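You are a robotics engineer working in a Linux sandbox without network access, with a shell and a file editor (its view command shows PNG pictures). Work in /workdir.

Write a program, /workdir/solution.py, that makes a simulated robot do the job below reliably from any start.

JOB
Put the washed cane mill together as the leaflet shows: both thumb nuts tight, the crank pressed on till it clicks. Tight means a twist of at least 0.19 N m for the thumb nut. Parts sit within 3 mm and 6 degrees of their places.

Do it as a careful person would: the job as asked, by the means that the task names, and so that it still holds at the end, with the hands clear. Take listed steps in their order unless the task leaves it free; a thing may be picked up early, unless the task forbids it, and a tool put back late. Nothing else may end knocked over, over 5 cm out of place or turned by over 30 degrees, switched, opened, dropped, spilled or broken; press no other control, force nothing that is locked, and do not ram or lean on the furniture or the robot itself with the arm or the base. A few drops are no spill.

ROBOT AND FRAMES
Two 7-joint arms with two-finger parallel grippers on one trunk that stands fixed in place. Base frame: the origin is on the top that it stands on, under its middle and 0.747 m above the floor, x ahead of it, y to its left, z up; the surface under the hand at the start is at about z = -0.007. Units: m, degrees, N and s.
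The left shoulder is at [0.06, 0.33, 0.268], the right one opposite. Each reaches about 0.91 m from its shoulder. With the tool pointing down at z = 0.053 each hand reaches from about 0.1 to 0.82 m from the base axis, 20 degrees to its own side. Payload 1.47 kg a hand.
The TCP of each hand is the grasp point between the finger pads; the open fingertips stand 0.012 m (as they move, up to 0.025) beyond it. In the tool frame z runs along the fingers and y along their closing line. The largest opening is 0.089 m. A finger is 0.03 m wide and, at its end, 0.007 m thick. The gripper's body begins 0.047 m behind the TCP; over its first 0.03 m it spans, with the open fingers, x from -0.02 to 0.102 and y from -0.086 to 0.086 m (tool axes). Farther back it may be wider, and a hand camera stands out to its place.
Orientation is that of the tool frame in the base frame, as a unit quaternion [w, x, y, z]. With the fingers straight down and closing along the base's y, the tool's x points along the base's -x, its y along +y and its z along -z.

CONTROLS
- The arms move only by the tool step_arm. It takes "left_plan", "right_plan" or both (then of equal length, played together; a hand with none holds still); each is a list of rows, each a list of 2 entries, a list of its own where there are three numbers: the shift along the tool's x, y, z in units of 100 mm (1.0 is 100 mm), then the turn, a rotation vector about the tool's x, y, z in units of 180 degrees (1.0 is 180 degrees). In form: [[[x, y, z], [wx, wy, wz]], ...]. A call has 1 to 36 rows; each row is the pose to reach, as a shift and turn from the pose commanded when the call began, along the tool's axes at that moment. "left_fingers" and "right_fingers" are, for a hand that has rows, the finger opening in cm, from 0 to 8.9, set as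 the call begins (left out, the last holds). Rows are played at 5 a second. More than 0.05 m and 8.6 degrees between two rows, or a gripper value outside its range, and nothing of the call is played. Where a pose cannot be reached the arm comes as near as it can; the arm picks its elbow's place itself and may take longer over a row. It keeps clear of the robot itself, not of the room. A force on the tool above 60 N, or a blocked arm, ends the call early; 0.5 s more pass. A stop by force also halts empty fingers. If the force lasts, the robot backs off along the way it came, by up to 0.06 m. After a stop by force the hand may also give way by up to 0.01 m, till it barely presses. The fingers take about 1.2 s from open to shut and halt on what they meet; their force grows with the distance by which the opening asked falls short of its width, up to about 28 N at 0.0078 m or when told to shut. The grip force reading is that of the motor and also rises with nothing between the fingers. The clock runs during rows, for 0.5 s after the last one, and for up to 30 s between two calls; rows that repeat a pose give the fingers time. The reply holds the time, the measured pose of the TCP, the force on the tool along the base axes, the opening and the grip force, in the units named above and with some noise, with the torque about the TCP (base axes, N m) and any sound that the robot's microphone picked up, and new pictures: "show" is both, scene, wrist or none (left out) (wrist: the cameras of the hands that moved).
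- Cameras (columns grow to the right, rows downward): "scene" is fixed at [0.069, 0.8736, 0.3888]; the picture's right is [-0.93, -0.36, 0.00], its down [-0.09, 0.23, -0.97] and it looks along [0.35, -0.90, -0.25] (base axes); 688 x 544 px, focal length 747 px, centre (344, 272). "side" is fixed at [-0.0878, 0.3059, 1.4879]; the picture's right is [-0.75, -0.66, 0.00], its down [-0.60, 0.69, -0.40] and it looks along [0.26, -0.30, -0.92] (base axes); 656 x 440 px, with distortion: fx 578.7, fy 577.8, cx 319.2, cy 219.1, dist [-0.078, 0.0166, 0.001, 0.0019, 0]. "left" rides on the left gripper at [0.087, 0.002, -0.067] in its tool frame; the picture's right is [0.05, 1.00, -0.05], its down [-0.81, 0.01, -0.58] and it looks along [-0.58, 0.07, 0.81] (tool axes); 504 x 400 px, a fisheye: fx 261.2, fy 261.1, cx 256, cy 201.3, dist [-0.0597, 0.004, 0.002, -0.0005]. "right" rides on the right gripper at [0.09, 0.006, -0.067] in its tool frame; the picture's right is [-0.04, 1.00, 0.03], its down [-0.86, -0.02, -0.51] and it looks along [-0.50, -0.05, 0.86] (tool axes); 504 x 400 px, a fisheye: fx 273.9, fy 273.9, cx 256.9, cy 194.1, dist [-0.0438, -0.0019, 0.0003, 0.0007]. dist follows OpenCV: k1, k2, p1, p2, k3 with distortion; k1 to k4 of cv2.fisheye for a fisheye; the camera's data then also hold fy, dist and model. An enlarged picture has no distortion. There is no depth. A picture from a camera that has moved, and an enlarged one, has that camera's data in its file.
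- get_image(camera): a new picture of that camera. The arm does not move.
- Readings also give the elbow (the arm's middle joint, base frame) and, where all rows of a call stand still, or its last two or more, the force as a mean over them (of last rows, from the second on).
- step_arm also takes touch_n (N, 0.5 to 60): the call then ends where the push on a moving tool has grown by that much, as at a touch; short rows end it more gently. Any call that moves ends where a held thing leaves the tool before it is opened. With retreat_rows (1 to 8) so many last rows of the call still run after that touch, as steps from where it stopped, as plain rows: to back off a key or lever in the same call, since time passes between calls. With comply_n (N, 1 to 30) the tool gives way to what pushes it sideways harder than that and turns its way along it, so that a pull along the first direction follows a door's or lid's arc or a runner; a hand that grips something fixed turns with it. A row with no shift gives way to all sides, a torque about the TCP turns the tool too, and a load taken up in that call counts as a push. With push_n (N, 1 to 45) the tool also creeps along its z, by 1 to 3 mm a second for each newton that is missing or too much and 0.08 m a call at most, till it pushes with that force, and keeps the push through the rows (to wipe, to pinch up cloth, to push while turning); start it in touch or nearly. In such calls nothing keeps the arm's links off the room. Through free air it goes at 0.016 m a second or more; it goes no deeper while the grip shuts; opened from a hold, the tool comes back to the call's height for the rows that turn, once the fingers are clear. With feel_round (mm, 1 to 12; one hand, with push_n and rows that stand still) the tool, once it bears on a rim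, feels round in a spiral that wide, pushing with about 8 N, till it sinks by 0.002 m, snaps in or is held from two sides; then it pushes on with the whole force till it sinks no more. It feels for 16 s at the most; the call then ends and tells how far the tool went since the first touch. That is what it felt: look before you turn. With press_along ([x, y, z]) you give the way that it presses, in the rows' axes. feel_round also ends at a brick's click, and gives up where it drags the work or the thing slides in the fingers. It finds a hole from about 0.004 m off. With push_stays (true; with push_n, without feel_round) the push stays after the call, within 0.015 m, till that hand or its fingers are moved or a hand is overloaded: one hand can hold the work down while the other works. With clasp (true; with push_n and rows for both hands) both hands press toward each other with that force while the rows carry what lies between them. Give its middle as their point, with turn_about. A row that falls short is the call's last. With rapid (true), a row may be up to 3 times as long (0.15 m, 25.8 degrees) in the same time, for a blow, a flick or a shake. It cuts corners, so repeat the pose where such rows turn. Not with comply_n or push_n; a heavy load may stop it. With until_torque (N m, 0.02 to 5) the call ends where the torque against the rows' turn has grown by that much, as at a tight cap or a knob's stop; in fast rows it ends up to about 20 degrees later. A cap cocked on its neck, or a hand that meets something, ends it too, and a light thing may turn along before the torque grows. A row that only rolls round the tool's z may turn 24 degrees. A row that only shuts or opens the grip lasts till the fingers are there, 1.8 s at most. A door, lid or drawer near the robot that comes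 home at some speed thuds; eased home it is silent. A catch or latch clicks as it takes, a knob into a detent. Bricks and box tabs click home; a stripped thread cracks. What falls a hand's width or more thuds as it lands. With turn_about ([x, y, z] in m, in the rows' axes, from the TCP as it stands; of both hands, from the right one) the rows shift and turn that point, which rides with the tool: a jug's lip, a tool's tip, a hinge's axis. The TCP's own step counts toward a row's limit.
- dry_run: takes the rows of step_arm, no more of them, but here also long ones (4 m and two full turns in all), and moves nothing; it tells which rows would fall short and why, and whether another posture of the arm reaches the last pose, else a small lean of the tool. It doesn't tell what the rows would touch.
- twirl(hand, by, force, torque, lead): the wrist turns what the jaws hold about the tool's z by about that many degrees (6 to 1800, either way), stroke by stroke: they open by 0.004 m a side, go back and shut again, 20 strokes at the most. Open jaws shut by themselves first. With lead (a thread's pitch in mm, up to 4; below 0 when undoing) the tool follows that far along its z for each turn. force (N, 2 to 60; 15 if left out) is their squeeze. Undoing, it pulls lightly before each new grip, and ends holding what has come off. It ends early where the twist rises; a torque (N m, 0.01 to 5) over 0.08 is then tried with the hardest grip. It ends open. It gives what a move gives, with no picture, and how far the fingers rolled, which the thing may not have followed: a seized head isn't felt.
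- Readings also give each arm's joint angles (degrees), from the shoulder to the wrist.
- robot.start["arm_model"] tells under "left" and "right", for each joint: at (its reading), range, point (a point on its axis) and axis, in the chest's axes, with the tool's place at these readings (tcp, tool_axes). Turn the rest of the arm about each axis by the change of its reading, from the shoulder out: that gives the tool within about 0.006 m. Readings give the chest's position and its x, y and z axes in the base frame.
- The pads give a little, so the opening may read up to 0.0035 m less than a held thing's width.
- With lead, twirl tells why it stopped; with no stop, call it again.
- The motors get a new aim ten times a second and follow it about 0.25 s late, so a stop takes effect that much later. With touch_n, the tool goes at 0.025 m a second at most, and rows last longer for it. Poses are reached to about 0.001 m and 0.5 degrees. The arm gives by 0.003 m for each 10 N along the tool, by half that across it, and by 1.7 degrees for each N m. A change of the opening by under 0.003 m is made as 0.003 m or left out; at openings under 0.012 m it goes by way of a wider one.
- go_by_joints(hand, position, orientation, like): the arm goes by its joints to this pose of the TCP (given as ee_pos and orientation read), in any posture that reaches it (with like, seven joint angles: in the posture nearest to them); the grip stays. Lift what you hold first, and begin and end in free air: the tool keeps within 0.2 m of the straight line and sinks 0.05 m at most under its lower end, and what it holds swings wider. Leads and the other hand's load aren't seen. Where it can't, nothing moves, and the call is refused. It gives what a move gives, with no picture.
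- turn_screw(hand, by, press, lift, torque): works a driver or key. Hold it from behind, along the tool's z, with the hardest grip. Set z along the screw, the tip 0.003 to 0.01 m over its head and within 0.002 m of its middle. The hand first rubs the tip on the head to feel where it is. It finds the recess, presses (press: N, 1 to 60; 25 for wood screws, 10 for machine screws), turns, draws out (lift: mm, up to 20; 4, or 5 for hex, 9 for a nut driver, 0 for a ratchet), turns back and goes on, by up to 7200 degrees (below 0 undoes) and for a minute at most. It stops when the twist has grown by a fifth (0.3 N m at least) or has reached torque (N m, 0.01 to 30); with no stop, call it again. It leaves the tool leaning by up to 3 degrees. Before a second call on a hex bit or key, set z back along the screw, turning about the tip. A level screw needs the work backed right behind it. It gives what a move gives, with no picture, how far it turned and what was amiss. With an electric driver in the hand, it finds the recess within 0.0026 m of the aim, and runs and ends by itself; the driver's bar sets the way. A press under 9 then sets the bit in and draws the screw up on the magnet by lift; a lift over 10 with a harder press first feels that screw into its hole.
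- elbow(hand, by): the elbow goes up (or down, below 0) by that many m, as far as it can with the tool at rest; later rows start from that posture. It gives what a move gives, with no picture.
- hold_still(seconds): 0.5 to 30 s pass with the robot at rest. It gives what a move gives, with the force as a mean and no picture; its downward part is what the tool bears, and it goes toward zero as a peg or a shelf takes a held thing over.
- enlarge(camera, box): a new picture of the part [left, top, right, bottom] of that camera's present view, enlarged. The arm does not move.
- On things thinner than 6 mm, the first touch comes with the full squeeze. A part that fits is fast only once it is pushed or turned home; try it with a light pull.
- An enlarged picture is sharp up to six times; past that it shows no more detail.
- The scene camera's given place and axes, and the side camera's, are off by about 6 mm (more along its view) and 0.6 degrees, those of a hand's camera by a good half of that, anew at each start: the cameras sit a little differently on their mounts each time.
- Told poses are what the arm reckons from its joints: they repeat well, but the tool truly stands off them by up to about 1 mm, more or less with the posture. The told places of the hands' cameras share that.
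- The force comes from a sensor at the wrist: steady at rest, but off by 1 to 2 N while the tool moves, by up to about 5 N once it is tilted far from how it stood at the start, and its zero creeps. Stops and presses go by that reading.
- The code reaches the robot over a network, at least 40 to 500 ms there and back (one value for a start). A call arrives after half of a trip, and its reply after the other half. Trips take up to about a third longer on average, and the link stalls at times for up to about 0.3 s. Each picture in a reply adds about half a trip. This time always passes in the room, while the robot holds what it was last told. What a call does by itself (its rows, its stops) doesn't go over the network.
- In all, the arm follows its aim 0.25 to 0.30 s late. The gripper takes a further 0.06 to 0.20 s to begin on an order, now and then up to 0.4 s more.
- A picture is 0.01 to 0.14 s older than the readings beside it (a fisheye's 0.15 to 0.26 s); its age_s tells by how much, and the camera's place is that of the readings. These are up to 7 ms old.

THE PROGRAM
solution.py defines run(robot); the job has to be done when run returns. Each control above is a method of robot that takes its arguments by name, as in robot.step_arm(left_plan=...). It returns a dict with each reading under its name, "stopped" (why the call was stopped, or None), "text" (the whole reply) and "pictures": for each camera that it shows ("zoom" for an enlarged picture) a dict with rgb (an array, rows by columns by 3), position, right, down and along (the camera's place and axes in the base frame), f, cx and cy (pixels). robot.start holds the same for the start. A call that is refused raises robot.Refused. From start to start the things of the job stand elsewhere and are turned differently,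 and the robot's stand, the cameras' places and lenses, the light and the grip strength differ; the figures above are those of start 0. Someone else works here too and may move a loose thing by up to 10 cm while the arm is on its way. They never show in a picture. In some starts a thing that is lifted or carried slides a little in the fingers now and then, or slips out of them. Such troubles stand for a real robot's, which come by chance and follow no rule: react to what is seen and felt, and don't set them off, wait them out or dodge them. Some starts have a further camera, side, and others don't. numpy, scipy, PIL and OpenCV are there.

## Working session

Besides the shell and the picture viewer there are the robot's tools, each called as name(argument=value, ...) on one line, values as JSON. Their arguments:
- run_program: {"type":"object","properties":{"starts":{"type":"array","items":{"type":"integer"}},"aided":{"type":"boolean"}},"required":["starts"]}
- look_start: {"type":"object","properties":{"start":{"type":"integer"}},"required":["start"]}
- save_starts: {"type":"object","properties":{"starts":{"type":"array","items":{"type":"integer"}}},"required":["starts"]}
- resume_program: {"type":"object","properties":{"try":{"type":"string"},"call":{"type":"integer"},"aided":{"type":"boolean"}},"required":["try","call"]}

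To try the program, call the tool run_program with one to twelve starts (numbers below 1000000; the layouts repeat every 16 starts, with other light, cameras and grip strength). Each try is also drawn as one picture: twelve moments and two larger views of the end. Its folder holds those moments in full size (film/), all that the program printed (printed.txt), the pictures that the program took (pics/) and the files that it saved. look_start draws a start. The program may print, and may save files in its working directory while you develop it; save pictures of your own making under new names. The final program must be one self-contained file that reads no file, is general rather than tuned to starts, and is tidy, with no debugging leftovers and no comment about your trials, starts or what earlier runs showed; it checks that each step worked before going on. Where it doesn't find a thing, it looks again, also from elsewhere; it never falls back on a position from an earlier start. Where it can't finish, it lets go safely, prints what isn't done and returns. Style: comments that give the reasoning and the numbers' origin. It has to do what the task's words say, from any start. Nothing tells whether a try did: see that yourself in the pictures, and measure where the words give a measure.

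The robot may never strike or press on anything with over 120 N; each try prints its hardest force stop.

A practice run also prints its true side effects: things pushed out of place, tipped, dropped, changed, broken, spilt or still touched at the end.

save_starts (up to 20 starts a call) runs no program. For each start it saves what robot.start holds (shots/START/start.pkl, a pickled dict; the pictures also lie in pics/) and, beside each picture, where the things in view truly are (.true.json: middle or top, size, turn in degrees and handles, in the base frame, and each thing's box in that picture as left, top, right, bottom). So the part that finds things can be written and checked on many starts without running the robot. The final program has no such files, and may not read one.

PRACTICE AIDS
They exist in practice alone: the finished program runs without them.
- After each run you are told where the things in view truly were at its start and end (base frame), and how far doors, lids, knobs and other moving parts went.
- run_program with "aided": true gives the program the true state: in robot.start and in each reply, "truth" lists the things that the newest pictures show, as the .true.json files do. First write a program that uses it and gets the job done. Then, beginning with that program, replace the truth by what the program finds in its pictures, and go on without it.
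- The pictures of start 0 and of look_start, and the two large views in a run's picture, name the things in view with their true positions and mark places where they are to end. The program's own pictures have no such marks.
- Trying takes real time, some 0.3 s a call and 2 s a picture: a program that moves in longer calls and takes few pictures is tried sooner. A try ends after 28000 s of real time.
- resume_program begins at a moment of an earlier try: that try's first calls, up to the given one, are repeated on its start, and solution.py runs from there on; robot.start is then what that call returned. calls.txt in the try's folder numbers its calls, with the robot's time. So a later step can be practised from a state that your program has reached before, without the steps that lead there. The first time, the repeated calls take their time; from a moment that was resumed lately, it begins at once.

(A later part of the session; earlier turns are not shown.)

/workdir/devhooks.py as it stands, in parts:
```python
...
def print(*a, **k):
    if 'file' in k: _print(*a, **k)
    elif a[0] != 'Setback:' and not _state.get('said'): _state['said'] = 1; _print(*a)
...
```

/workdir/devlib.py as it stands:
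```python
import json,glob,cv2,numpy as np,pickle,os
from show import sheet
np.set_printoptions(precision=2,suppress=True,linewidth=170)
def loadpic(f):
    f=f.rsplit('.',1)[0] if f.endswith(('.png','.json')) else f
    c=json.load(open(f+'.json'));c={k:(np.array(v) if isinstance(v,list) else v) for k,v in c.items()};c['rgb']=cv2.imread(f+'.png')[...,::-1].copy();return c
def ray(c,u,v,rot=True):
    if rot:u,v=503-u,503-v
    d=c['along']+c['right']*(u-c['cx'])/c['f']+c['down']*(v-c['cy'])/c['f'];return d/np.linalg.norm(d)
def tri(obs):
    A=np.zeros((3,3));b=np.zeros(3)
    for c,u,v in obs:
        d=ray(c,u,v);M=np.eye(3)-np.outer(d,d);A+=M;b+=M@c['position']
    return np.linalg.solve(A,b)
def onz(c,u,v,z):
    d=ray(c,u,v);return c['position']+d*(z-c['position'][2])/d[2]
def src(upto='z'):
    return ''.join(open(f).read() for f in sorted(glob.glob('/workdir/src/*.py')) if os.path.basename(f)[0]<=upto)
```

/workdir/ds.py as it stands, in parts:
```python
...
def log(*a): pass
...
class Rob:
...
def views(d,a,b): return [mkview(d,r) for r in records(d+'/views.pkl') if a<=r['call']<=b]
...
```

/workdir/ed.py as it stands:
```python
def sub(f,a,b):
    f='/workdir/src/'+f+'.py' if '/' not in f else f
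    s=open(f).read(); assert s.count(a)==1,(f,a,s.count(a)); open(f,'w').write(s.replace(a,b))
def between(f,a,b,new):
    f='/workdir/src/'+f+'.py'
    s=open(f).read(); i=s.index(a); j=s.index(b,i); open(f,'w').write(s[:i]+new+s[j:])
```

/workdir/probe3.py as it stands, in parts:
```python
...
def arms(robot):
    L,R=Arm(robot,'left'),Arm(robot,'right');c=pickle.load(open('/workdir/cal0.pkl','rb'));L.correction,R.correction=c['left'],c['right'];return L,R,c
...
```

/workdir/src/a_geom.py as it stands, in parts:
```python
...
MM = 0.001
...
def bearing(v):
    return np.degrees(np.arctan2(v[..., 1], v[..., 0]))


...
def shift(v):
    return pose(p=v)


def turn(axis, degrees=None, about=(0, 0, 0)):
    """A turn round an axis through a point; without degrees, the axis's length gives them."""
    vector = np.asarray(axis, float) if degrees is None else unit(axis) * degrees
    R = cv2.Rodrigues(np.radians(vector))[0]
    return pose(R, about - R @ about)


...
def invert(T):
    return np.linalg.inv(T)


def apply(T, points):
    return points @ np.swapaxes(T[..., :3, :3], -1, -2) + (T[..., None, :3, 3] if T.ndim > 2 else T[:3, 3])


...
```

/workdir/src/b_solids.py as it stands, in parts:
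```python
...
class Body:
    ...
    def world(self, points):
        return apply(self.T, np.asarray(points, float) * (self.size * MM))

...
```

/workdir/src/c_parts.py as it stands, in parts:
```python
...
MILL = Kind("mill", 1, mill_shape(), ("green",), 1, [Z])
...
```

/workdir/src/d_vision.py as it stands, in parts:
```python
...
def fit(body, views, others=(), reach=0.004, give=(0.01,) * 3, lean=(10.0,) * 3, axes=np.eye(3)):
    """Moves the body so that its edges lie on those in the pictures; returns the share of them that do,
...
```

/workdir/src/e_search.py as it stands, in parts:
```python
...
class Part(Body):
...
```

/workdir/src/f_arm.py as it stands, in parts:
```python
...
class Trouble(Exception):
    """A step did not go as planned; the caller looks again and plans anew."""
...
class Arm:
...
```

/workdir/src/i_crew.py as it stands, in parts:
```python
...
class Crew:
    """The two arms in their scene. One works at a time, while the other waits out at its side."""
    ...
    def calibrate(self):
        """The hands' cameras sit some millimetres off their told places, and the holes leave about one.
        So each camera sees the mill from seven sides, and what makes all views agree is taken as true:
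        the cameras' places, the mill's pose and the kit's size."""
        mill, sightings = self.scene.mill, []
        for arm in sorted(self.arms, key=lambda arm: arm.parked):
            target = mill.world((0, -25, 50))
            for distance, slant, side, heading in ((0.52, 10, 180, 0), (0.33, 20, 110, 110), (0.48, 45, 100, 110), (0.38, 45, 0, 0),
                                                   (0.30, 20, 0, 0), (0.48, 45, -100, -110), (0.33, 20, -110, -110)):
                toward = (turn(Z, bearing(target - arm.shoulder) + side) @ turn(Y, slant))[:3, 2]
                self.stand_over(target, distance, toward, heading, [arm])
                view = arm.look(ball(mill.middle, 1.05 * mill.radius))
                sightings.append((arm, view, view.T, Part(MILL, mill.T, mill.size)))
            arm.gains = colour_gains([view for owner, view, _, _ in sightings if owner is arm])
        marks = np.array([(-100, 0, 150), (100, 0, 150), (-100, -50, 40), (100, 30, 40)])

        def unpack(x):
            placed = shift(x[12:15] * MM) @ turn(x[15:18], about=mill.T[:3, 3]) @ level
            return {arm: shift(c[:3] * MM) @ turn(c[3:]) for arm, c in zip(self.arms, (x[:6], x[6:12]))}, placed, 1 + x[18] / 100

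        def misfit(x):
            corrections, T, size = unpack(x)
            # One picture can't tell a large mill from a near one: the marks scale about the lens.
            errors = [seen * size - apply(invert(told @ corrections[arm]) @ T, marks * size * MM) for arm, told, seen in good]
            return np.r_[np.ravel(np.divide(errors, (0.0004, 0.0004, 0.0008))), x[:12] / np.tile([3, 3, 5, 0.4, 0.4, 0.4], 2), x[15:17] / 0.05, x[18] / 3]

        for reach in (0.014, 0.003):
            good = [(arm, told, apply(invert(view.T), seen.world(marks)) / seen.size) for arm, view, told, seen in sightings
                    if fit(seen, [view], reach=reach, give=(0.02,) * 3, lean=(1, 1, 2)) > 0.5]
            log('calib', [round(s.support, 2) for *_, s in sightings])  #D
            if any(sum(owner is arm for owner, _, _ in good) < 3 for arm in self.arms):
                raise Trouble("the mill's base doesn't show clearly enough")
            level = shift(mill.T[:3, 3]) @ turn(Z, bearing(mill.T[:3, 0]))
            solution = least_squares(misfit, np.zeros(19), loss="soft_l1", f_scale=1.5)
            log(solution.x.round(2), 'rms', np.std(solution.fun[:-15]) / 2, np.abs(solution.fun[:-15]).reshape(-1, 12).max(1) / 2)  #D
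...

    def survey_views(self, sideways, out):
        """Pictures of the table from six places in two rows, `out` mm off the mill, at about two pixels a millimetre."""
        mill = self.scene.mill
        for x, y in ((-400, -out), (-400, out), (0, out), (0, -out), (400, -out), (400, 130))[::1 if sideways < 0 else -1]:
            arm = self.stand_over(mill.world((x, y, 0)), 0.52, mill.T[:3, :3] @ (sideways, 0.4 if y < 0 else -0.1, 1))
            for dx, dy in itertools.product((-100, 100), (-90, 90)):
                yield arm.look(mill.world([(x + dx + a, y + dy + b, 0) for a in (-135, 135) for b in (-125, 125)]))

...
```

View /workdir/v/a.png

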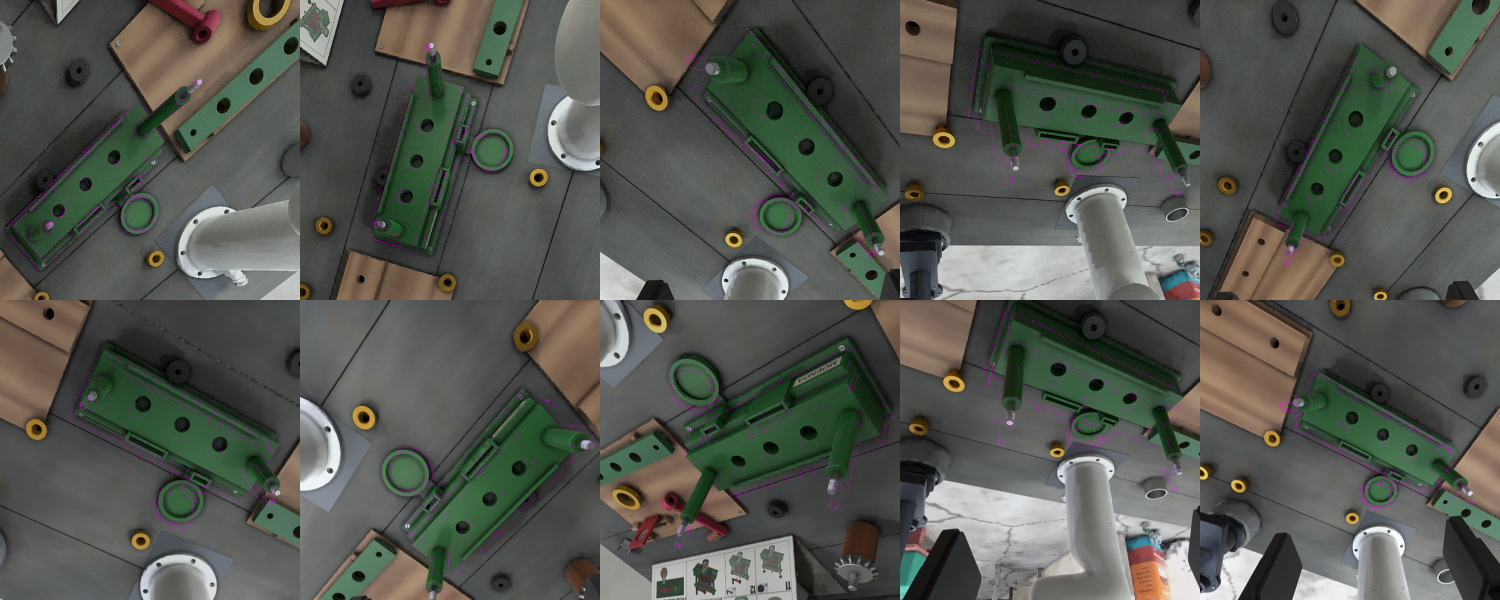

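```bash
cd /workdir && export OPENBLAS_NUM_THREADS=1 && python3 - <<'E'
from ed import *
sub('i_crew','''        mill, sightings = self.scene.mill, []
        for arm in sorted(self.arms, key=lambda arm: arm.parked):
''','''        mill, arms, sightings = self.scene.mill, sorted(self.arms, key=lambda arm: arm.parked), []
        ray = (arms[0].T @ arms[0].mount - mill.T)[:3, 3]
        for arm in arms:
''')
sub('i_crew','sightings.append((arm, view, view.T, Part(MILL, mill.T, mill.size)))','sightings.append((arm, view, view.T))')
sub('i_crew','for owner, view, _, _ in sightings','for owner, view, _ in sightings')
between('i_crew','        for reach in (0.014, 0.003):','    def survey_views','''        # Kits differ by 5 % in size, and by as much does the distance at which the mill was found.
        for reach, shares in ((0.014, (-0.04, 0, 0.04)), (0.008, (0,)), (0.003, (0,))):
            good = []
            for arm, view, told in sightings:
                seen = max((Part(MILL, shift(share * ray) @ mill.T, mill.size) for share in shares),
                           key=lambda trial: fit(trial, [view], reach=reach, give=(0.02,) * 3, lean=(1, 1, 2)))
                if seen.support > 0.5:
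                    good.append((arm, told, apply(invert(view.T), seen.world(marks)) / seen.size))
            log('calib', len(good))  #D
            if any(sum(owner is arm for owner, _, _ in good) < 3 for arm in self.arms):
                raise Trouble("the mill's base doesn't show clearly enough")
            level = shift(mill.T[:3, 3]) @ turn(Z, bearing(mill.T[:3, 0]))
            solution = least_squares(misfit, np.zeros(19), loss="soft_l1", f_scale=1.5)
            log(solution.x.round(2), 'rms', np.std(solution.fun[:-15]) / 2, np.abs(solution.fun[:-15]).reshape(-1, 12).max(1) / 2)  #D
            corrections, mill.T, mill.size = unpack(solution.x)
            for arm, view, told in sightings:
                arm.correction, view.T = corrections[arm], told @ corrections[arm]

''')
E
cat > t_43.py <<'E'
from ds import *
import ds
np.set_printoptions(precision=2,suppress=True,linewidth=200)
ds.log=lambda *a:print(*a[:3])
for n in (43,27):
    d=f'runs/035_start{n}';V=views(d,5,50);c=Crew(Rob(n));c.arms[0].parked=c.arms[1].parked=True
    a=c.arms[V[1].r['side']=='right'];a.parked=False;a.T=V[1].r['T']
    c.scene.mill=Part(MILL,shift((0.3071,-0.2074,0.0243) if n==43 else (0.3097,-0.2089,0.0249))@turn(Z,-94),1)
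    it=iter(V[-14:]);Crew.stand_over=lambda *a:None;Arm.look=lambda *a:next(it)
    c.calibrate();print(c.scene.mill.T[:3,3]/MM)
for n in os.listdir('shots'): print(np.round(Rob(n).start['pictures']['scene']['position'],2),end='')
E
python3 t_43.py; cat > t_col4.py <<'E'
from t_col import *
for s in('left','right'):
    print(s,sorted((round(bearing(l['T'][:2,3]-l['col'])),round(l['r']/MM),round(l['T'][2,3]*100)) for l in L if not l['own'] and l['a'].side==s and l['lean']==0))
E
echo; python3 t_col4.py; awk '/ c28[0-9] /{f=1} / c351 /{f=0} f' runs/035_start27/log.txt | grep -v home | cut -c1-160 | tail -22
```

```text
calib 10
[ -0.64  -2.85   1.99   0.18  -0.31  -0.3    2.17   4.64  -4.4    0.04  -0.06  -0.07   4.05  -9.78 -24.84   0.06  -0.01  -0.02   4.12] rms 0.594353756553835
calib 14
[-0.46 -3.04  1.92  0.15 -0.34 -0.33  2.86  3.17 -5.02 -0.23 -0.12  0.13  0.23  0.01  0.36  0.02 -0.03  0.    4.1 ] rms 0.6282870180698946
calib 14
[-0.44 -3.03  1.91  0.15 -0.34 -0.33  2.86  3.17 -5.01 -0.23 -0.12  0.13 -0.   -0.    0.01  0.02 -0.03 -0.    4.1 ] rms 0.6188954256921788
[ 311.38 -217.18   -0.17]
calib 13
[ -0.82  -1.05   1.74   0.27  -0.24   0.15   1.42  -0.89   2.02   0.39  -0.26  -0.54   1.9   -9.41 -25.7   -0.07  -0.03   0.06   4.48] rms 0.29976743321778143
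calib 14
[-0.92 -1.11  1.72  0.27 -0.23  0.16  1.46 -0.88  2.04  0.4  -0.27 -0.54 -0.01 -0.03 -0.05 -0.07 -0.02  0.    4.49] rms 0.28963689760941774
calib 14
[-0.94 -1.11  1.71  0.27 -0.22  0.15  1.43 -0.88  2.05  0.4  -0.26 -0.54  0.    0.    0.   -0.07 -0.02  0.    4.49] rms 0.2918518291111432
[ 311.59 -218.34   -0.84]
[ 0.48 -1.27  0.59][ 0.35 -1.06  0.43][-0.1  -0.01  0.78][0.53 0.74 0.38][0.24 1.18 0.45][0.31 1.09 0.47][-0.09  0.01  0.79][ 0.17 -0.88  0.6 ][0.41 0.99 0.43][-0.09 -0.01  0.79][-0.05  1.05  0.46][0.65 0.87 0.53][0.07 0.87 0.39][ 0.34 -1.01  0.39][0.57 0.71 0.44][ 0.55 -1.58  0.47][ 0.1  -1.01  0.58][0.54 0.86 0.37][0.74 1.41 0.64][0.62 1.34 0.77]
left [(10, 174, 3), (13, 174, 8), (16, 185, 8), (18, 180, 8), (19, 180, 8), (20, 179, 3), (20, 180, 3), (20, 189, 8), (21, 180, 8), (23, 178, 3), (24, 178, 3), (24, 178, 3), (24, 180, 8), (26, 185, 8), (27, 180, 8), (32, 180, 8), (33, 178, 3), (34, 178, 3), (35, 179, 8), (38, 178, 8), (39, 174, 3), (45, 168, 3), (46, 167, 3), (47, 174, 3), (51, 166, 8), (55, 156, 3), (56, 166, 8), (60, 149, 3)]
right [(-60, 165, 8), (-58, 150, 3), (-53, 167, 3), (-51, 168, 8), (-48, 167, 8), (-48, 172, 8), (-48, 174, 8), (-45, 171, 8), (-43, 168, 3), (-42, 177, 3), (-37, 174, 3), (-36, 178, 8), (-36, 178, 8), (-32, 178, 3), (-32, 180, 8), (-28, 180, 8), (-24, 180, 8), (-21, 180, 8), (-20, 180, 3), (-19, 180, 3), (-18, 180, 3), (-17, 180, 3), (-17, 185, 8), (-16, 180, 3), (-16, 185, 8), (-10, 174, 3), (-9, 174, 3)]
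[1533s c851 cpu106] closed 27.5 for 27.59 [ 0.2  0.2 -0.3]
[1538s c853 cpu106] hold 0.67 103 [-0.63  0.41  0.26] [ 0.02 -0.23  0.26]
[1542s c856 cpu106] hold 0.81 122 [ 1.26  0.01 -0.87] [-0.79 -2.23 -0.41]
[1546s c859 cpu106] TROUBLE the arm fell short of its aim
[1550s c862 cpu106] hold 0.67 120 [-0.35  0.3   0.45] [0.22 2.43 0.34]
[1550s c863 cpu106] review thumb nut 0.72 was 0.72 [ 0.43 -0.21 -0.03]
[1555s c865 cpu106] hold 0.65 122 [0.09 0.11 0.07] [0.24 0.17 0.03]
[1560s c867 cpu106] down [ 0.25 -0.58  0.03] [0.  0.7 0.5]
[1566s c869 cpu108] == carry chute in the small slot | chute [ 520.25 -220.57    9.14] left cost 9.14 w 26.4 lean 17.59 0.07 final
[1572s c873 cpu108] review thumb nut 0.76 was 0.72 [-0.28  0.32  0.04]
[1572s c874 cpu108] locate chute 0.78 205 [ 0.67 -0.71 -0.48] tilt 17.39 z -0.57
[1577s c876 cpu108] locate chute 0.69 195 [-0.27  0.76 -0.01] tilt 18.38 z -0.93
[1583s c879 cpu108] closed 27.5 for 27.59 [ 0.4  0.4 -0.1]
[1588s c881 cpu108] hold 0.65 103 [-0.62  0.36  0.54] [ 0.34 -0.68  0.22]
[1592s c884 cpu108] hold 0.78 121 [ 0.9   0.27 -0.25] [-0.34 -0.89  0.07]
[1596s c887 cpu108] TROUBLE the arm fell short of its aim
[1599s c890 cpu109] hold 0.59 112 [-0.71  0.4   0.68] [ 0.14  0.2  -0.03]
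[1599s c891 cpu109] review thumb nut 0.72 was 0.72 [ 0.18 -0.4   0.03]
[1605s c893 cpu109] hold 0.58 121 [ 0.02 -0.01 -0.21] [ 0.1  -0.12  0.17]
[1610s c895 cpu109] down [ 0.29 -0.54 -0.65] [0.4 0.4 0.5]
[1616s c897 cpu109] via 2 8.0
[1622s c899 cpu109] END
```

```bash
cd /workdir; ls runs | tail -20; wc -l src/*; grep -n "" runs/035_start14/log.txt | wc -l
```

```text
033_start12
033_start13
033_start14
033_start15
033_start27
033_start5
033_start6
033_start9
034_start14
034_start27
035_start101
035_start103
035_start104
035_start14
035_start15
035_start18
035_start19
035_start27
035_start30
035_start43
    86 src/a_geom.py
   214 src/b_solids.py
   157 src/c_parts.py
   137 src/d_vision.py
   177 src/e_search.py
   264 src/f_arm.py
   167 src/g_scene.py
   210 src/h_plan.py
   189 src/i_crew.py
   443 src/j_job.py
  2044 total
579
```

```bash
cd /workdir; cat src/j_job.py
```

```text
# ----------------------------------------------------------------------------
# The job
# ----------------------------------------------------------------------------

HOVER = 0.007       # the last look is taken this far above the first possible touch
GENTLY = 6          # newtons: with the overshoot, just under the 10 that make a part pivot between the pads
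FIRMLY = 16         # for a part that its seat already guides; the pads hold about 20
CARRIES = 14        # a step is given up after so many
# A part finds its hole from 0.6 mm off. One camera errs mostly along its line of sight, so the tries (mm) spread that way.
TRIES = ((0, 0), (1, 0), (-1, 0), (2, 0), (-2, 0), (0.5, 0.9), (0.5, -0.9), (-0.5, 0.9), (-0.5, -0.9),
         (1.5, 0.9), (1.5, -0.9), (-1.5, 0.9), (-1.5, -0.9), (3, 0), (-3, 0))
PITCH = 1.25        # mm: the studs are M8
TIGHT = 0.32        # N m: the 0.19 asked for, and twice the 0.06 by which the wrist's reading scatters in a grip


class Job(Crew):
    def __init__(self, robot):
        super().__init__(robot)
        self.steps = leaflet()

    def goal(self, step):
        mill = self.scene.mill
        return pose(mill.T[:3, :3], mill.world(step.place))

    def choose(self, step):
        """The next carry toward this step: straight to its place, by way of the table, or to clear the way."""
        planners = [Planner(self, part) for part in self.scene.loose() if part.kind is step.kind]
        if not planners:
            raise Trouble(f"no {step.kind.name} is to be seen")
        goal = Stop(self.goal(step), planners[0].turns, final=True)
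        carry = cheapest(planner.route([goal]) for planner in planners)
        if carry.cost > 2 * HOP + 2:
            for planner in planners:
                self.locate(planner.part, self.views_round(planner.part, (-120, 0, 120)))
            carry = cheapest(planner.route([goal], planner.resting_stops()) for planner in planners)
        rests = step.kind.rests + step.kind.falls
        if not carry.arm:
            # It may have to be turned over by stages, or be brought into the open just as it lies.
            carry = cheapest(planner.route([goal], planner.resting_stops([*rests, planner.part.attitude])) for planner in planners)
        for rest, planner in itertools.product(rests, planners):
            if not carry.arm and rest[2, 2] > planner.part.T[2, 2] + 0.4:
                # In turning a low part over, the pads meet the table before it does. So it is let go 6 mm above it.
                carry = planner.route(planner.resting_stops([rest], above=0.006), planner.resting_stops([planner.part.attitude]))
        wanted = (carry.planner or planners[0]).part
        misses = sum(norm((T[:3, 3] - wanted.middle)[:2]) < 0.04 for arm in self.arms for T in arm.shunned)
        if carry.arm:
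            # Where three grasps have failed, a low part is better slid to another spot.
            shove = cheapest(carry.planner.shoves() if misses >= 3 and not wanted.tippy else ())
            return shove if shove.arm else carry
        ends = np.vstack([Body(wanted.shape, T, wanted.size).world(wanted.shape.skin) for T in (wanted.T, goal.T)])
        for other in sorted(set(self.scene.loose()) - {wanted}, key=lambda other: other.distance(ends).min())[:4]:
            without, mover = Planner(self, wanted, other), Planner(self, other)
            if without.route([goal], without.resting_stops()).arm and (carry := mover.route(mover.resting_stops())).arm:
                return carry
        if (carry := cheapest(planners[0].shoves())).arm:
            return carry
        raise Trouble(f"the fingers can't get at the {step.kind.name}")

    def locate(self, part, views):
        """Fits a part that lies on the table to close pictures; returns the move from its former pose."""
        before, middle = part.T, part.middle
        if not (views := self.scene.showing(part, views, 0.4)):
            return np.eye(4)
        self.scene.likeness(part, views, give=(0.004, 0.004, 0.001))
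        log('locate', part.kind.name, part.likeness, part.seen, (part.middle - middle) / MM, 'tilt', angle(part.T[:3, 2], Z), 'z', (part.bottom - self.scene.level) / MM)  #D
        twin = part if part.bottom > self.scene.level + 0.025 else self.scene.true_twin(part, views)
        if twin is not part and twin.likeness > LIKELY:
            self.scene.parts[self.scene.parts.index(part)] = twin
            raise Trouble(f"the {part.kind.name} looks different from near by")
        if part.likeness < FAINT:
            raise Lost(part, "isn't where it was seen")
        part.square_up()
        if part.kind.turns in (1, 2):
            return part.T @ invert(before)
        return shift(part.middle - middle) @ swing(before[:3, 2], part.T[:3, 2], middle)

    def take(self, carry):
        scene, part, arm, grasp, tool = self.scene, carry.planner.part, carry.arm, carry.grasp, carry.tool
        lift = carry.planner.lift(part.T)
        arm.settle(grasp.width + 2 * GAP)
        self.travel(arm, shift(lift * Z) @ tool)
        arm.settle()
        self.review(arm, part.middle, part)
        arm.shunned.append(arm.aim)     # till the grasp has worked
        # The last look comes with the pads' corners 15 mm above the part's top: someone may have moved it till then.
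        tips = apply(tool, fingertip(grasp.width) * Z)[2] - 0.016 * abs(tool[2, 0])
        for height in (lift, min(part.world(part.shape.skin)[:, 2].max() + 0.015 - tips, lift)):
            if height < lift:
                arm.move(shift(height * Z) @ tool)
            tool = self.locate(part, [arm.close_up(part)]) @ tool
            if norm(turn_vector(tool @ invert(carry.tool))) > 6:
                raise Trouble(f"the {part.kind.name} lies otherwise than it seemed")
        # The part has been seen better than when the grasp was chosen: the hand may have to stay a little higher.
        rises = np.arange(0, 0.0021, 0.0005)
        room = scene.room(apply(tool, grasp.hand[:, :3]) + rises[:, None, None] * Z, grasp.hand[:, 3], scene.bodies(part))
        if room.max() < -0.0003:
            raise Trouble(f"there is less room round the {part.kind.name} than it seemed")
        tool = shift(rises[np.argmax(room >= -0.0003)] * Z) @ tool
        arm.move(shift((height - 0.008) * Z) @ tool)
        if arm.feel_down(tool, GENTLY, step=0.004):
            log('touch at pick', (arm.T[:3, 3] - tool[:3, 3]) / MM)  #D
            if arm.T[2, 3] > tool[2, 3] + 0.002:
                raise Trouble(f"the fingers met something on the way to the {part.kind.name}")
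            tool = shift(0.001 * Z) @ arm.aim
            arm.move(tool)
        arm.settle(0)
        log('closed', arm.width / MM, 'for', grasp.width / MM, arm.force)  #D
        if not -0.004 < arm.width - grasp.width < 0.003:
            arm.settle(max(arm.width, grasp.width) + 2 * GAP)
            raise Lost(part, "isn't between the fingers")
        arm.shunned.pop()
        # The pads have centred the part and squared it up, so it sits as planned.
        arm.held, arm.hold, arm.grasp = part, invert(tool) @ part.T, grasp
        arm.rise(lift)
        self.measure_hold(arm)

    def shove(self, carry):
        part, arm = carry.planner.part, carry.arm
        self.travel(arm, shift(carry.planner.lift(part.T) * Z) @ carry.tool)
        arm.settle(0)
        arm.shunned.append(arm.aim)
        arm.move(shift(np.ptp(part.world(part.shape.skin)[:, 2]) * Z) @ carry.tool)
        if not arm.feel_down(carry.tool, GENTLY, step=0.004):
            arm.play(line(arm.aim, carry.stop.T @ carry.grasp.T, 0.003), touch_n=GENTLY)
        self.scene.forget(part)
        self.withdraw(arm)

    def measure_hold(self, arm):
        """Sees how the part sits in the hand. It can slide along the pads and pivot round their closing line."""
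        part = arm.held
        view = arm.close_up(part)
        before, axes, pivot = arm.T @ arm.hold, arm.T[:3, :3], part.world(arm.grasp.grip.corners.mean(0))

        def tried(move):
            trial = Part(part.kind, move @ before, part.size)
            self.scene.likeness(trial, [view], 0.003, (0.002, 0.0004, 0.001), (1, 3, 2), axes, instead_of=part)
            return trial

        best = tried(np.eye(4))
        if best.likeness < LIKELY:
            moves = [shift(axes @ (x, 0, z)) for x in (-0.005, 0, 0.005) for z in (-0.005, 0, 0.005, 0.01)]
            moves += [turn(axes[:, 1], degrees, pivot) for degrees in np.arange(-45, 46, np.degrees(0.005 / part.radius))]
            best = max(map(tried, moves), key=lambda trial: trial.likeness)
        log('hold', best.likeness, best.seen, (best.middle - part.middle) @ axes / MM, turn_vector(best.T @ invert(before)) @ axes)  #D
        if best.likeness > FAINT:
            part.T, arm.hold = best.T, invert(arm.T) @ best.T

    def held_costs(self, arm, stops, slack):
        """The costs of these stops' poses for the held part, as it sits in the fingers now."""
        planner, grasp = Planner(self, arm.held), Grasp(arm.grasp.grip, invert(arm.hold), arm.grasp.width)
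        return np.concatenate([planner.costs(arm, stop, grasp, slack) for stop in stops])

    def best_pose(self, arm, stops, slack=0.0012):
        costs = self.held_costs(arm, stops, slack)
        if np.isinf(costs.min()):
            raise Refusal(f"the {arm.held.kind.name} can't be put there as it is held")
        return np.concatenate([stop.poses for stop in stops])[costs.argmin()]

    def bring(self, arm, stops, slack=0.0012):
        """Carries the held part to above the best of these stops, and returns the pose that it is to have there."""
        T = self.best_pose(arm, stops, slack)
        self.travel(arm, shift(Planner(self, arm.held).lift(T) * Z) @ T @ invert(arm.hold))
        arm.settle()
        self.measure_hold(arm)
        self.review(arm, T[:3, 3], arm.held)
        return self.best_pose(arm, [Stop(T, 1)], slack)

    def let_go(self, arm):
        part, arm.held = arm.held, None
        arm.settle(arm.grasp.width + 2 * GAP)
        return part

    def set_down(self, arm, stops, slack=0.002):
        T = self.bring(arm, stops, slack)
        arm.move(shift(0.012 * Z) @ T @ invert(arm.hold))
        self.measure_hold(arm)
        arm.move(shift(0.004 * Z) @ T @ invert(arm.hold))
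        if not arm.feel_down(shift(-0.014 * Z) @ T @ invert(arm.hold), 3):
            raise Trouble(f"nothing bears the {arm.held.kind.name}")
        log('down', (arm.held.T[:3, 3] - T[:3, 3]) / MM, arm.force)  #D
        part = self.let_go(arm)
        part.T = shift((self.scene.level - part.bottom) * Z) @ part.T
        self.withdraw(arm)

    def withdraw(self, arm):
        height = self.scene.ceiling - min(arm.T[2, 3] - 0.03, arm.held.bottom if arm.held else np.inf)
        if height > 0.003:
            arm.rise(height)

    def as_seen(self, arm, step, T):
        """The arm stands up to a millimetre off its readings, and its camera with it.
        So the place is found again in that camera, from the mill round it."""
        scene = self.scene
        plate = next(s for s in self.steps if s.kind is TOP_PLATE)
        on_plate = plate.part and step.kind in (BUSH, CRANK)
        host, nominal = (plate.part, self.goal(plate)) if on_plate else (scene.mill, scene.mill.T)
        seen, view = Part(host.kind, nominal, host.size), arm.look(ball(T[:3, 3], 0.065))
        support = fit(seen, [view], scene.bodies(host), 0.003, (0.001, 0.001, 0.0005), (0.15, 0.15, 0.3))
        log('host', support, seen.seen, ((seen.T @ invert(nominal) @ T)[:3, 3] - T[:3, 3]) / MM)  #D
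        place = seen.T @ invert(nominal) @ T if support > 0.45 and seen.seen > 50 else T
        # By the slots, the edges along the mill's front are rounded and gleam: only those across it can be trusted.
        return T @ shift((invert(T) @ place)[0, 3] * X) if step.kind in (FEED_PLATE, CHUTE) else place

    def fit_part(self, arm, step, stop):
        scene, part, aside = self.scene, arm.held, np.zeros(3)
        if step.kind is SHORT_ROLLER:
            # Its teeth must meet the gaps of the middle roller's, and its body passes those by only a millimetre.
            middle = next(s.part for s in self.steps if s.kind is LONG_ROLLER)
            stop = Stop(stop.T @ turn(Z, 180 / TEETH - bearing(middle.T[:3, 0] @ scene.mill.T[:3, :3])), TEETH, final=True)
            aside = 0.004 * np.sign(step.place[0]) * scene.mill.T[:3, 0]
        T = self.bring(arm, [stop])
        above = shift((step.rims[0] * part.size * MM + HOVER) * Z)
        arm.move(shift(aside + (part.T[2, 3] - T[2, 3]) * Z) @ T @ invert(arm.hold))
        arm.move(shift(aside) @ above @ T @ invert(arm.hold))
        arm.sounds = ""
        place = self.insert(arm, step, T)
        if step.kind is NUT:
            self.screw_on(arm, place)
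        elif step.kind is CRANK:
            self.press_on(arm, place)
        else:
            self.let_go(arm)
            arm.rise(0.035)
            if not self.sits(part, place, [arm.close_up(part)]):
                self.withdraw(arm)
                if not self.sits(part, place, self.views_round(part)):
                    raise Trouble(f"the {part.kind.name} sits askew") if part.likeness > FAINT else Lost(part, "fell out")
        # From here on, the drawing tells its place better than the pictures do.
        part.T = pose((swing(part.T[:3, 2], T[:3, 2]) @ part.T)[:3, :3], T[:3, 3])
        step.part, part.fitted = part, True
        self.withdraw(arm)

    def lower(self, arm, place, home, unloaded):
        """Goes down while the part still sinks, since a chamfer often gives way just as the touch ends the move.
        The hand yields to sideways force, whose friction would hold the part up."""
        before = np.inf
        while home < arm.held.T[2, 3] < before - 0.0004:
            before, (x, y, _) = arm.held.T[2, 3], GIVE * (arm.force - unloaded)
            arm.feel_down(shift((x, y, place[2, 3] - 0.002 - before)) @ arm.aim, GENTLY)
            log('in', (0, 0), (arm.held.T[:3, 3] - place[:3, 3]) @ np.array([np.cross(Z, arm.T[:3, 1]), arm.T[:3, 1], Z]).T / MM, (arm.force - unloaded) @ arm.T[:3, :3])  #D

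    def twists(self, arm, T):
        """Up to four turns of 15 degrees, the way that the hand has more room for, round the held part's axis."""
        heading = bearing((arm.held.T @ invert(T))[:3, 0])
        free = np.isfinite(self.held_costs(arm, [Stop(turn(Z, heading, T[:3, 3]) @ T, 24)], 0.002))
        count, way = max((np.cumprod(free[way::way][:4]).sum(), way) for way in (1, -1))
        return (turn(Z, 15 * way, arm.held.T[:3, 3]) for _ in range(count))

    def insert(self, arm, step, T):
        """Lowers the held part into its place, which it returns. Where it meets a rim, it tries again close by."""
        part = arm.held
        rims = T[2, 3] + step.rims * part.size * MM
        clear = rims[0] + 0.003
        for x, y in TRIES:
            self.measure_hold(arm)
            place, across = self.as_seen(arm, step, self.best_pose(arm, [Stop(T, 1)], 0.002)), arm.T[:3, 1]
            arm.move(shift((x * np.cross(Z, across) + y * across) * MM + (clear - T[2, 3]) * Z) @ place @ invert(arm.hold))
            log('try', (x, y))  #D
            home, unloaded = place[2, 3] + step.proud * MM, arm.force
            self.lower(arm, place, home, unloaded)
            # Twisting takes up the friction, so that a round part slides down its chamfer.
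            # Besides, a bush isn't quite round: it binds in its hole over 35 degrees of a quarter turn.
            for twist in () if step.kind.turns else self.twists(arm, T):
                if part.T[2, 3] > home:
                    log('twist')  #D
                    arm.press(4, unloaded, twist @ arm.aim)
                    self.lower(arm, place, home, unloaded)
            # Once its seat guides it, a part may be pushed harder. In a snug seat it creeps down by a millimetre a push.
            before = rims[0] - 0.005
            while (place[2, 3] - 0.001 if step.snug else home) < part.T[2, 3] < before - 0.0005:
                before = part.T[2, 3]
                arm.press(FIRMLY, unloaded)
                log('firm', (before - place[2, 3]) / MM, (part.T[2, 3] - place[2, 3]) / MM)  #D
                self.lower(arm, place, home, unloaded)
            # The hand may also have got down because the part gave way in the fingers.
            self.measure_hold(arm)
            if part.T[2, 3] < home + 0.0007 and angle(part.T[:3, 2], Z) < 5:
                return place
            # A bush stays on its axle for the next try: wedged in the top plate, it could lift that off the studs.
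            clear = min(rims[rims > part.T[2, 3] - 0.004], default=rims[0]) + 0.003
            arm.rise(clear - (arm.aim @ arm.hold)[2, 3])
        raise Trouble(f"the {step.kind.name} won't go in")

    def screw_on(self, arm, place):
        """Turns the nut down till the wrist feels it tight. One that binds early or never bites is taken off again."""
        nut, arm.held = arm.held, None
        if norm(arm.hold[:2, 3]) > 0.001 or angle(arm.hold[:3, 2], -Z) > 2:
            # It has shifted in the fingers, but the wrist has to turn round the stud.
            arm.settle(arm.grasp.width + 2 * GAP)
            arm.hold = invert(arm.grasp.T)
            tool = pose(place[:3, :3], nut.T[:3, 3]) @ arm.grasp.T
            arm.move(turn(Z, bearing(arm.T[:3, 0]) - bearing(tool[:3, 0]), tool[:3, 3]) @ tool)
        set_on = arm.aim  #D
        rolled = 0
        while True:
            reply = arm.call("twirl", hand=arm.side, by=720, force=15, torque=TIGHT, lead=PITCH)
            rolled, proud = rolled + reply["fingers rolled"], (arm.T @ arm.hold)[2, 3] - place[2, 3]
            log('twirl', reply['stopped'], rolled, ((arm.T @ arm.hold)[:3, 3] - place[:3, 3]) / MM, arm.sounds)  #D
            if reply["stopped"] or proud < -0.003 or rolled > 3600:
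                break
        if "torque asked for" in (reply["stopped"] or "") and proud < 0.003:
            nut.T = place
            return
        for _ in range(int(rolled // 720) + 2):
            arm.call("twirl", hand=arm.side, by=-720, force=25, lead=-PITCH)
            log('undo', arm.width, (arm.T[2, 3] - set_on[2, 3]) / MM)  #D
            if arm.width < arm.grasp.width + GAP:
                arm.held = nut
                raise Trouble("the thumb nut didn't run down its thread")
        raise Stuck("a thumb nut neither gets tight nor comes off")

    def press_on(self, arm, place):
        """The pads would slide on the hub before the catch takes, so the shut fingertips press on its top."""
        crank = self.let_go(arm)
        arm.rise(0.04)
        arm.settle(0)
        on_top = pose((swing(arm.aim[:3, 2], -Z) @ arm.aim)[:3, :3], place[:3, 3] + (HUB * crank.size * MM + fingertip(0)) * Z)
        # The arm gives by up to 0.8 mm a newton, so it has to aim deep. Catches take 42 N at the most.
        for force in (20, 32, 44, 53):
            arm.move(shift(0.008 * Z) @ on_top)
            arm.feel_down(shift(-0.045 * Z) @ on_top, force, step=0.0015)
            arm.aim = arm.T
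            log('press', force, (arm.T[:3, 3] - on_top[:3, 3]) / MM, arm.sounds, arm.force)  #D
            if "snap" in arm.sounds or "click" in arm.sounds:
                break
        else:
            self.withdraw(arm)
            self.sits(crank, place, self.views_round(crank))
            raise Trouble("the crank didn't click") if crank.likeness > FAINT else Lost(crank, "fell off")
        crank.fitted = True
        if not any(self.attempt(self.clear_hands, functools.partial(self.set_crank, arm, crank, place)) for _ in range(3)):
            raise Stuck("the crank has clicked, but isn't seen to stand as the leaflet shows")

    def set_crank(self, arm, crank, place):
        """Looks at the fitted crank, and turns it by its hub if it doesn't point the right way."""
        if self.sits(crank, place, self.views_round(crank)):
            return
        end = place @ arm.grasp.T
        start = turn(Z, bearing(crank.T[:3, 0] @ place[:3, :3]), place[:3, 3]) @ end
        self.travel(arm, shift(0.08 * Z) @ start)
        arm.settle(arm.grasp.width + 4 * GAP)
        arm.move(shift(0.025 * Z) @ start)
        if not arm.feel_down(start, GENTLY, step=0.004):
            arm.settle(0)
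            arm.play(line(arm.aim, end, 0.002, 2), until_torque=0.3)
            arm.settle(arm.grasp.width + 4 * GAP)
        self.withdraw(arm)
        if not self.sits(crank, place, self.views_round(crank)):
            raise Trouble("the crank doesn't point to the right post")

    def views_round(self, part, sides=(-50, 50)):
        front = -self.scene.mill.T[:3, 1]
        return [self.stand_over(part.middle, 0.38, Z + 0.6 * turn(Z, side)[:3, :3] @ front).close_up(part) for side in sides]

    def sits(self, part, place, views):
        """Whether the pictures show the part in its place, with a margin to the job's 3 mm and 6 degrees."""
        if self.scene.likeness(part, views, give=(0.001, 0.001, 0.003), lean=(2, 2, 5)) < LIKELY and len(views) > 1:
            # It may lean in its seat, where no search of the table would find it.
            leaning = [Part(part.kind, shift(up * Z) @ turn((x, y, 0), about=place[:3, 3]) @ place, part.size)
                       for x in range(-14, 15, 7) for y in range(-14, 15, 7) for up in (0.003, 0.01)]
            best = max(part, *leaning, key=lambda trial: self.scene.likeness(trial, views, instead_of=part))
            part.T, part.likeness = best.T, best.likeness
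        log('sits', part.kind.name, part.likeness, part.seen, (part.T[:3, 3] - place[:3, 3]) / MM, part.turned_from(place))  #D
        # A roller that leans by 2 degrees is 3 mm off at its teeth, and in its neighbour's way.
        straight = angle(part.T[:3, 2], Z) < 2 if part.kind.turns == TEETH else part.turned_from(place) < 5
        return part.likeness > FAINT and norm(part.T[:3, 3] - place[:3, 3]) < 0.0028 and straight

    def advance(self, step):
        """Makes one carry toward this step."""
        self.seek()
        if not any(part.kind is step.kind for part in self.scene.loose()):
            self.survey(fallen=True)
        self.checkpoint()  #D
        carry = self.choose(step)
        log('== carry', step.name, '|', carry.planner.part.kind.name, carry.planner.part.middle / MM, carry.arm.side, 'cost', carry.cost, 'w', carry.grasp.grip.width, 'lean', angle(carry.tool[:3, 2], -Z), angle((carry.stop.T @ carry.grasp.T)[:3, 2], -Z), 'final' if carry.stop.final else carry.stop.T[:3, 3])  #D
        if not carry.grasp.width:
            return self.shove(carry)
        self.take(carry)
        if carry.stop.final:
            self.fit_part(carry.arm, step, carry.stop)
        else:
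            self.set_down(carry.arm, [carry.stop])

    def clear_hands(self):
        for arm in self.arms:
            self.withdraw(arm)
            if part := arm.held:
                try:
                    self.set_down(arm, Planner(self, part).resting_stops(), slack=0.004)
                except Refusal:
                    # It can't be laid flat as it is held, so it is lowered as it hangs.
                    self.set_down(arm, Planner(self, part).resting_stops([part.attitude], above=0.004), slack=0.004)

    def attempt(self, *actions):
        """Does these things in turn, and tells whether all went well."""
        try:
            for action in actions:
                action()
        except Trouble as trouble:
            print("Setback:", trouble)
            log('TROUBLE', trouble)  #D
            if isinstance(trouble, Lost):
                self.scene.forget(trouble.part)
            return False
        return True

    def park_both(self):
        """The arm that is further out goes first, since the other may have to swing past its place."""
        for arm in sorted(self.arms, key=lambda arm: -arm.T[1, 3] * np.sign(arm.shoulder[1])):
            self.park(arm)

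    def look_round(self):
        self.park_both()
        self.find_mill()
        self.calibrate()
        self.survey()

    def assemble(self):
        if not any(self.attempt(self.look_round) for _ in range(3)):
            return
        for step in self.steps:
            for _ in range(CARRIES):
                if not step.part:
                    self.attempt(self.clear_hands, functools.partial(self.advance, step))
            if not step.part:
                return

    def finish(self):
        if not any(self.attempt(self.clear_hands, self.park_both) for _ in range(3)):
            print("Not done: hands clear")
        for step in self.steps:
            if not step.part:
                print("Not done:", step.name)


def run(robot):
    job = Job(robot)
    try:
        job.assemble()
    except Stuck as reason:
        print("Stopped:", reason)
    finally:
        job.finish()
```

```bash
cd /workdir; grep -n "== carry\|TROUBLE" runs/035_start14/log.txt | cut -c1-200 | head -50
```

```text
27:[120s c125 cpu34] == carry bush in the base (middle) | bush [ 419.89 -279.79   15.29] right cost 6.34 w 26.5 lean 0.0 0.08 final
62:[211s c175 cpu37] == carry bush in the base (left) | bush [212.1   54.24   8.82] right cost 6.47 w 26.5 lean 0.0 0.08 final
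98:[272s c222 cpu40] == carry bush in the base (right) | bush [194.47 174.28  10.13] right cost 7.01 w 26.5 lean 0.07 0.08 final
125:[315s c256 cpu41] == carry long-axle roller in its bush (middle) | long-axle roller [428.05 414.49  69.38] left cost 4.37 w 11.3 lean 0.0 0.08 final
147:[358s c284 cpu42] == carry short-axle roller in its bush (left) | short-axle roller [561.03  -4.34  58.39] right cost 4.53 w 11.3 lean 0.0 0.08 final
152:[372s c292 cpu43] TROUBLE the short-axle roller isn't where it was seen
155:[382s c305 cpu44] == carry short-axle roller in its bush (left) | short-axle roller [461.37 206.06  57.6 ] left cost 4.53 w 11.3 lean 0.0 0.08 final
176:[423s c333 cpu45] == carry short-axle roller in its bush (right) | short-axle roller [554.94 -46.98  28.56] left cost 9.09 w 11.3 lean 54.71 29.92 final
197:[469s c361 cpu53] == carry feed plate in the wide slot | feed plate [ 475.11 -394.57   41.47] right cost 5.84 w 47.1 lean 0.0 0.08 final
221:[520s c395 cpu59] == carry cup in its seat | cup [ 130.6  -187.61   14.98] left cost 7.32 w 49.3 lean 15.0 14.92 final
243:[572s c423 cpu59] == carry strainer on the cup | strainer [ 416.2  -564.96    9.57] right cost 5.81 w 52.0 lean 0.0 0.08 final
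264:[614s c452 cpu61] == carry chute in the small slot | chute [ 414.15 -346.04   14.75] right cost 5.47 w 26.4 lean 17.11 0.08 final
297:[676s c494 cpu62] == carry top plate on the posts | top plate [ 316.35 -352.24   21.24] right cost 4.67 w 39.7 lean 0.36 0.08 final
318:[717s c522 cpu65] == carry bush in the top plate (middle) | bush [141.29 149.33   9.97] right cost 7.65 w 26.5 lean 0.44 0.08 final
345:[813s c581 cpu79] == carry bush in the top plate (left) | bush [274.52 -52.77  10.03] left cost 12.89 w 26.5 lean 15.0 15.0 [ 0.42  0.5  -0.  ]
359:[860s c601 cpu80] == carry bush in the top plate (left) | bush [419.91 499.86   9.7 ] left cost 6.43 w 26.5 lean 0.05 0.08 final
382:[923s c641 cpu88] == carry bush in the top plate (right) | bush [166.28 312.57  11.27] left cost 28.93 w 26.5 lean 52.1 50.3 [0.43 0.49 0.01]
398:[988s c672 cpu92] == carry bush in the top plate (right) | bush [419.25 499.19  11.91] left cost 14.25 w 26.5 lean 39.83 30.0 [ 0.48  0.34 -0.  ]
412:[1029s c692 cpu92] == carry bush in the top plate (right) | bush [480.42 339.65   9.7 ] left cost 6.43 w 26.5 lean 0.06 0.08 final
441:[1083s c734 cpu93] == carry thumb nut tight on its stud (left) | thumb nut [ 452.71 -127.3     5.88] right cost 5.2 w 28.2 lean 1.37 0.08 final
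466:[1305s c765 cpu94] == carry thumb nut tight on its stud (right) | thumb nut [229.92 243.65  13.02] right cost 6.05 w 28.2 lean 0.39 0.08 final
474:[1312s c769 cpu94] TROUBLE the arm finds no way there
475:[1312s c769 cpu94] == carry thumb nut tight on its stud (right) | thumb nut [229.92 243.65  13.02] right cost 6.44 w 28.2 lean 0.39 0.08 final
483:[1320s c773 cpu94] TROUBLE the arm finds no way there
484:[1320s c773 cpu94] == carry thumb nut tight on its stud (right) | thumb nut [229.92 243.65  13.02] right cost 6.75 w 28.2 lean 0.39 0.08 final
492:[1326s c777 cpu94] TROUBLE the arm finds no way there
493:[1326s c777 cpu95] == carry thumb nut tight on its stud (right) | thumb nut [229.92 243.65  13.02] right cost 7.1 w 28.2 lean 0.39 0.08 final
501:[1334s c781 cpu95] TROUBLE the arm finds no way there
502:[1334s c781 cpu95] == carry thumb nut tight on its stud (right) | thumb nut [229.92 243.65  13.02] right cost 8.98 w 28.2 lean 0.39 0.08 final
527:[1562s c818 cpu97] == carry crank clicked onto the long axle | crank [427.57  11.9   10.29] left cost 12.76 w 18.9 lean 29.76 60.11 [0.41 0.5  0.  ]
541:[1599s c838 cpu97] == carry crank clicked onto the long axle | crank [460.33 500.09  27.22] left cost 4.74 w 24.5 lean 4.63 0.08 final
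568:[1679s c887 cpu104] TROUBLE the crank doesn't point to the right post
573:[1712s c907 cpu109] TROUBLE the crank doesn't point to the right post
578:[1744s c927 cpu115] TROUBLE the crank doesn't point to the right post
```

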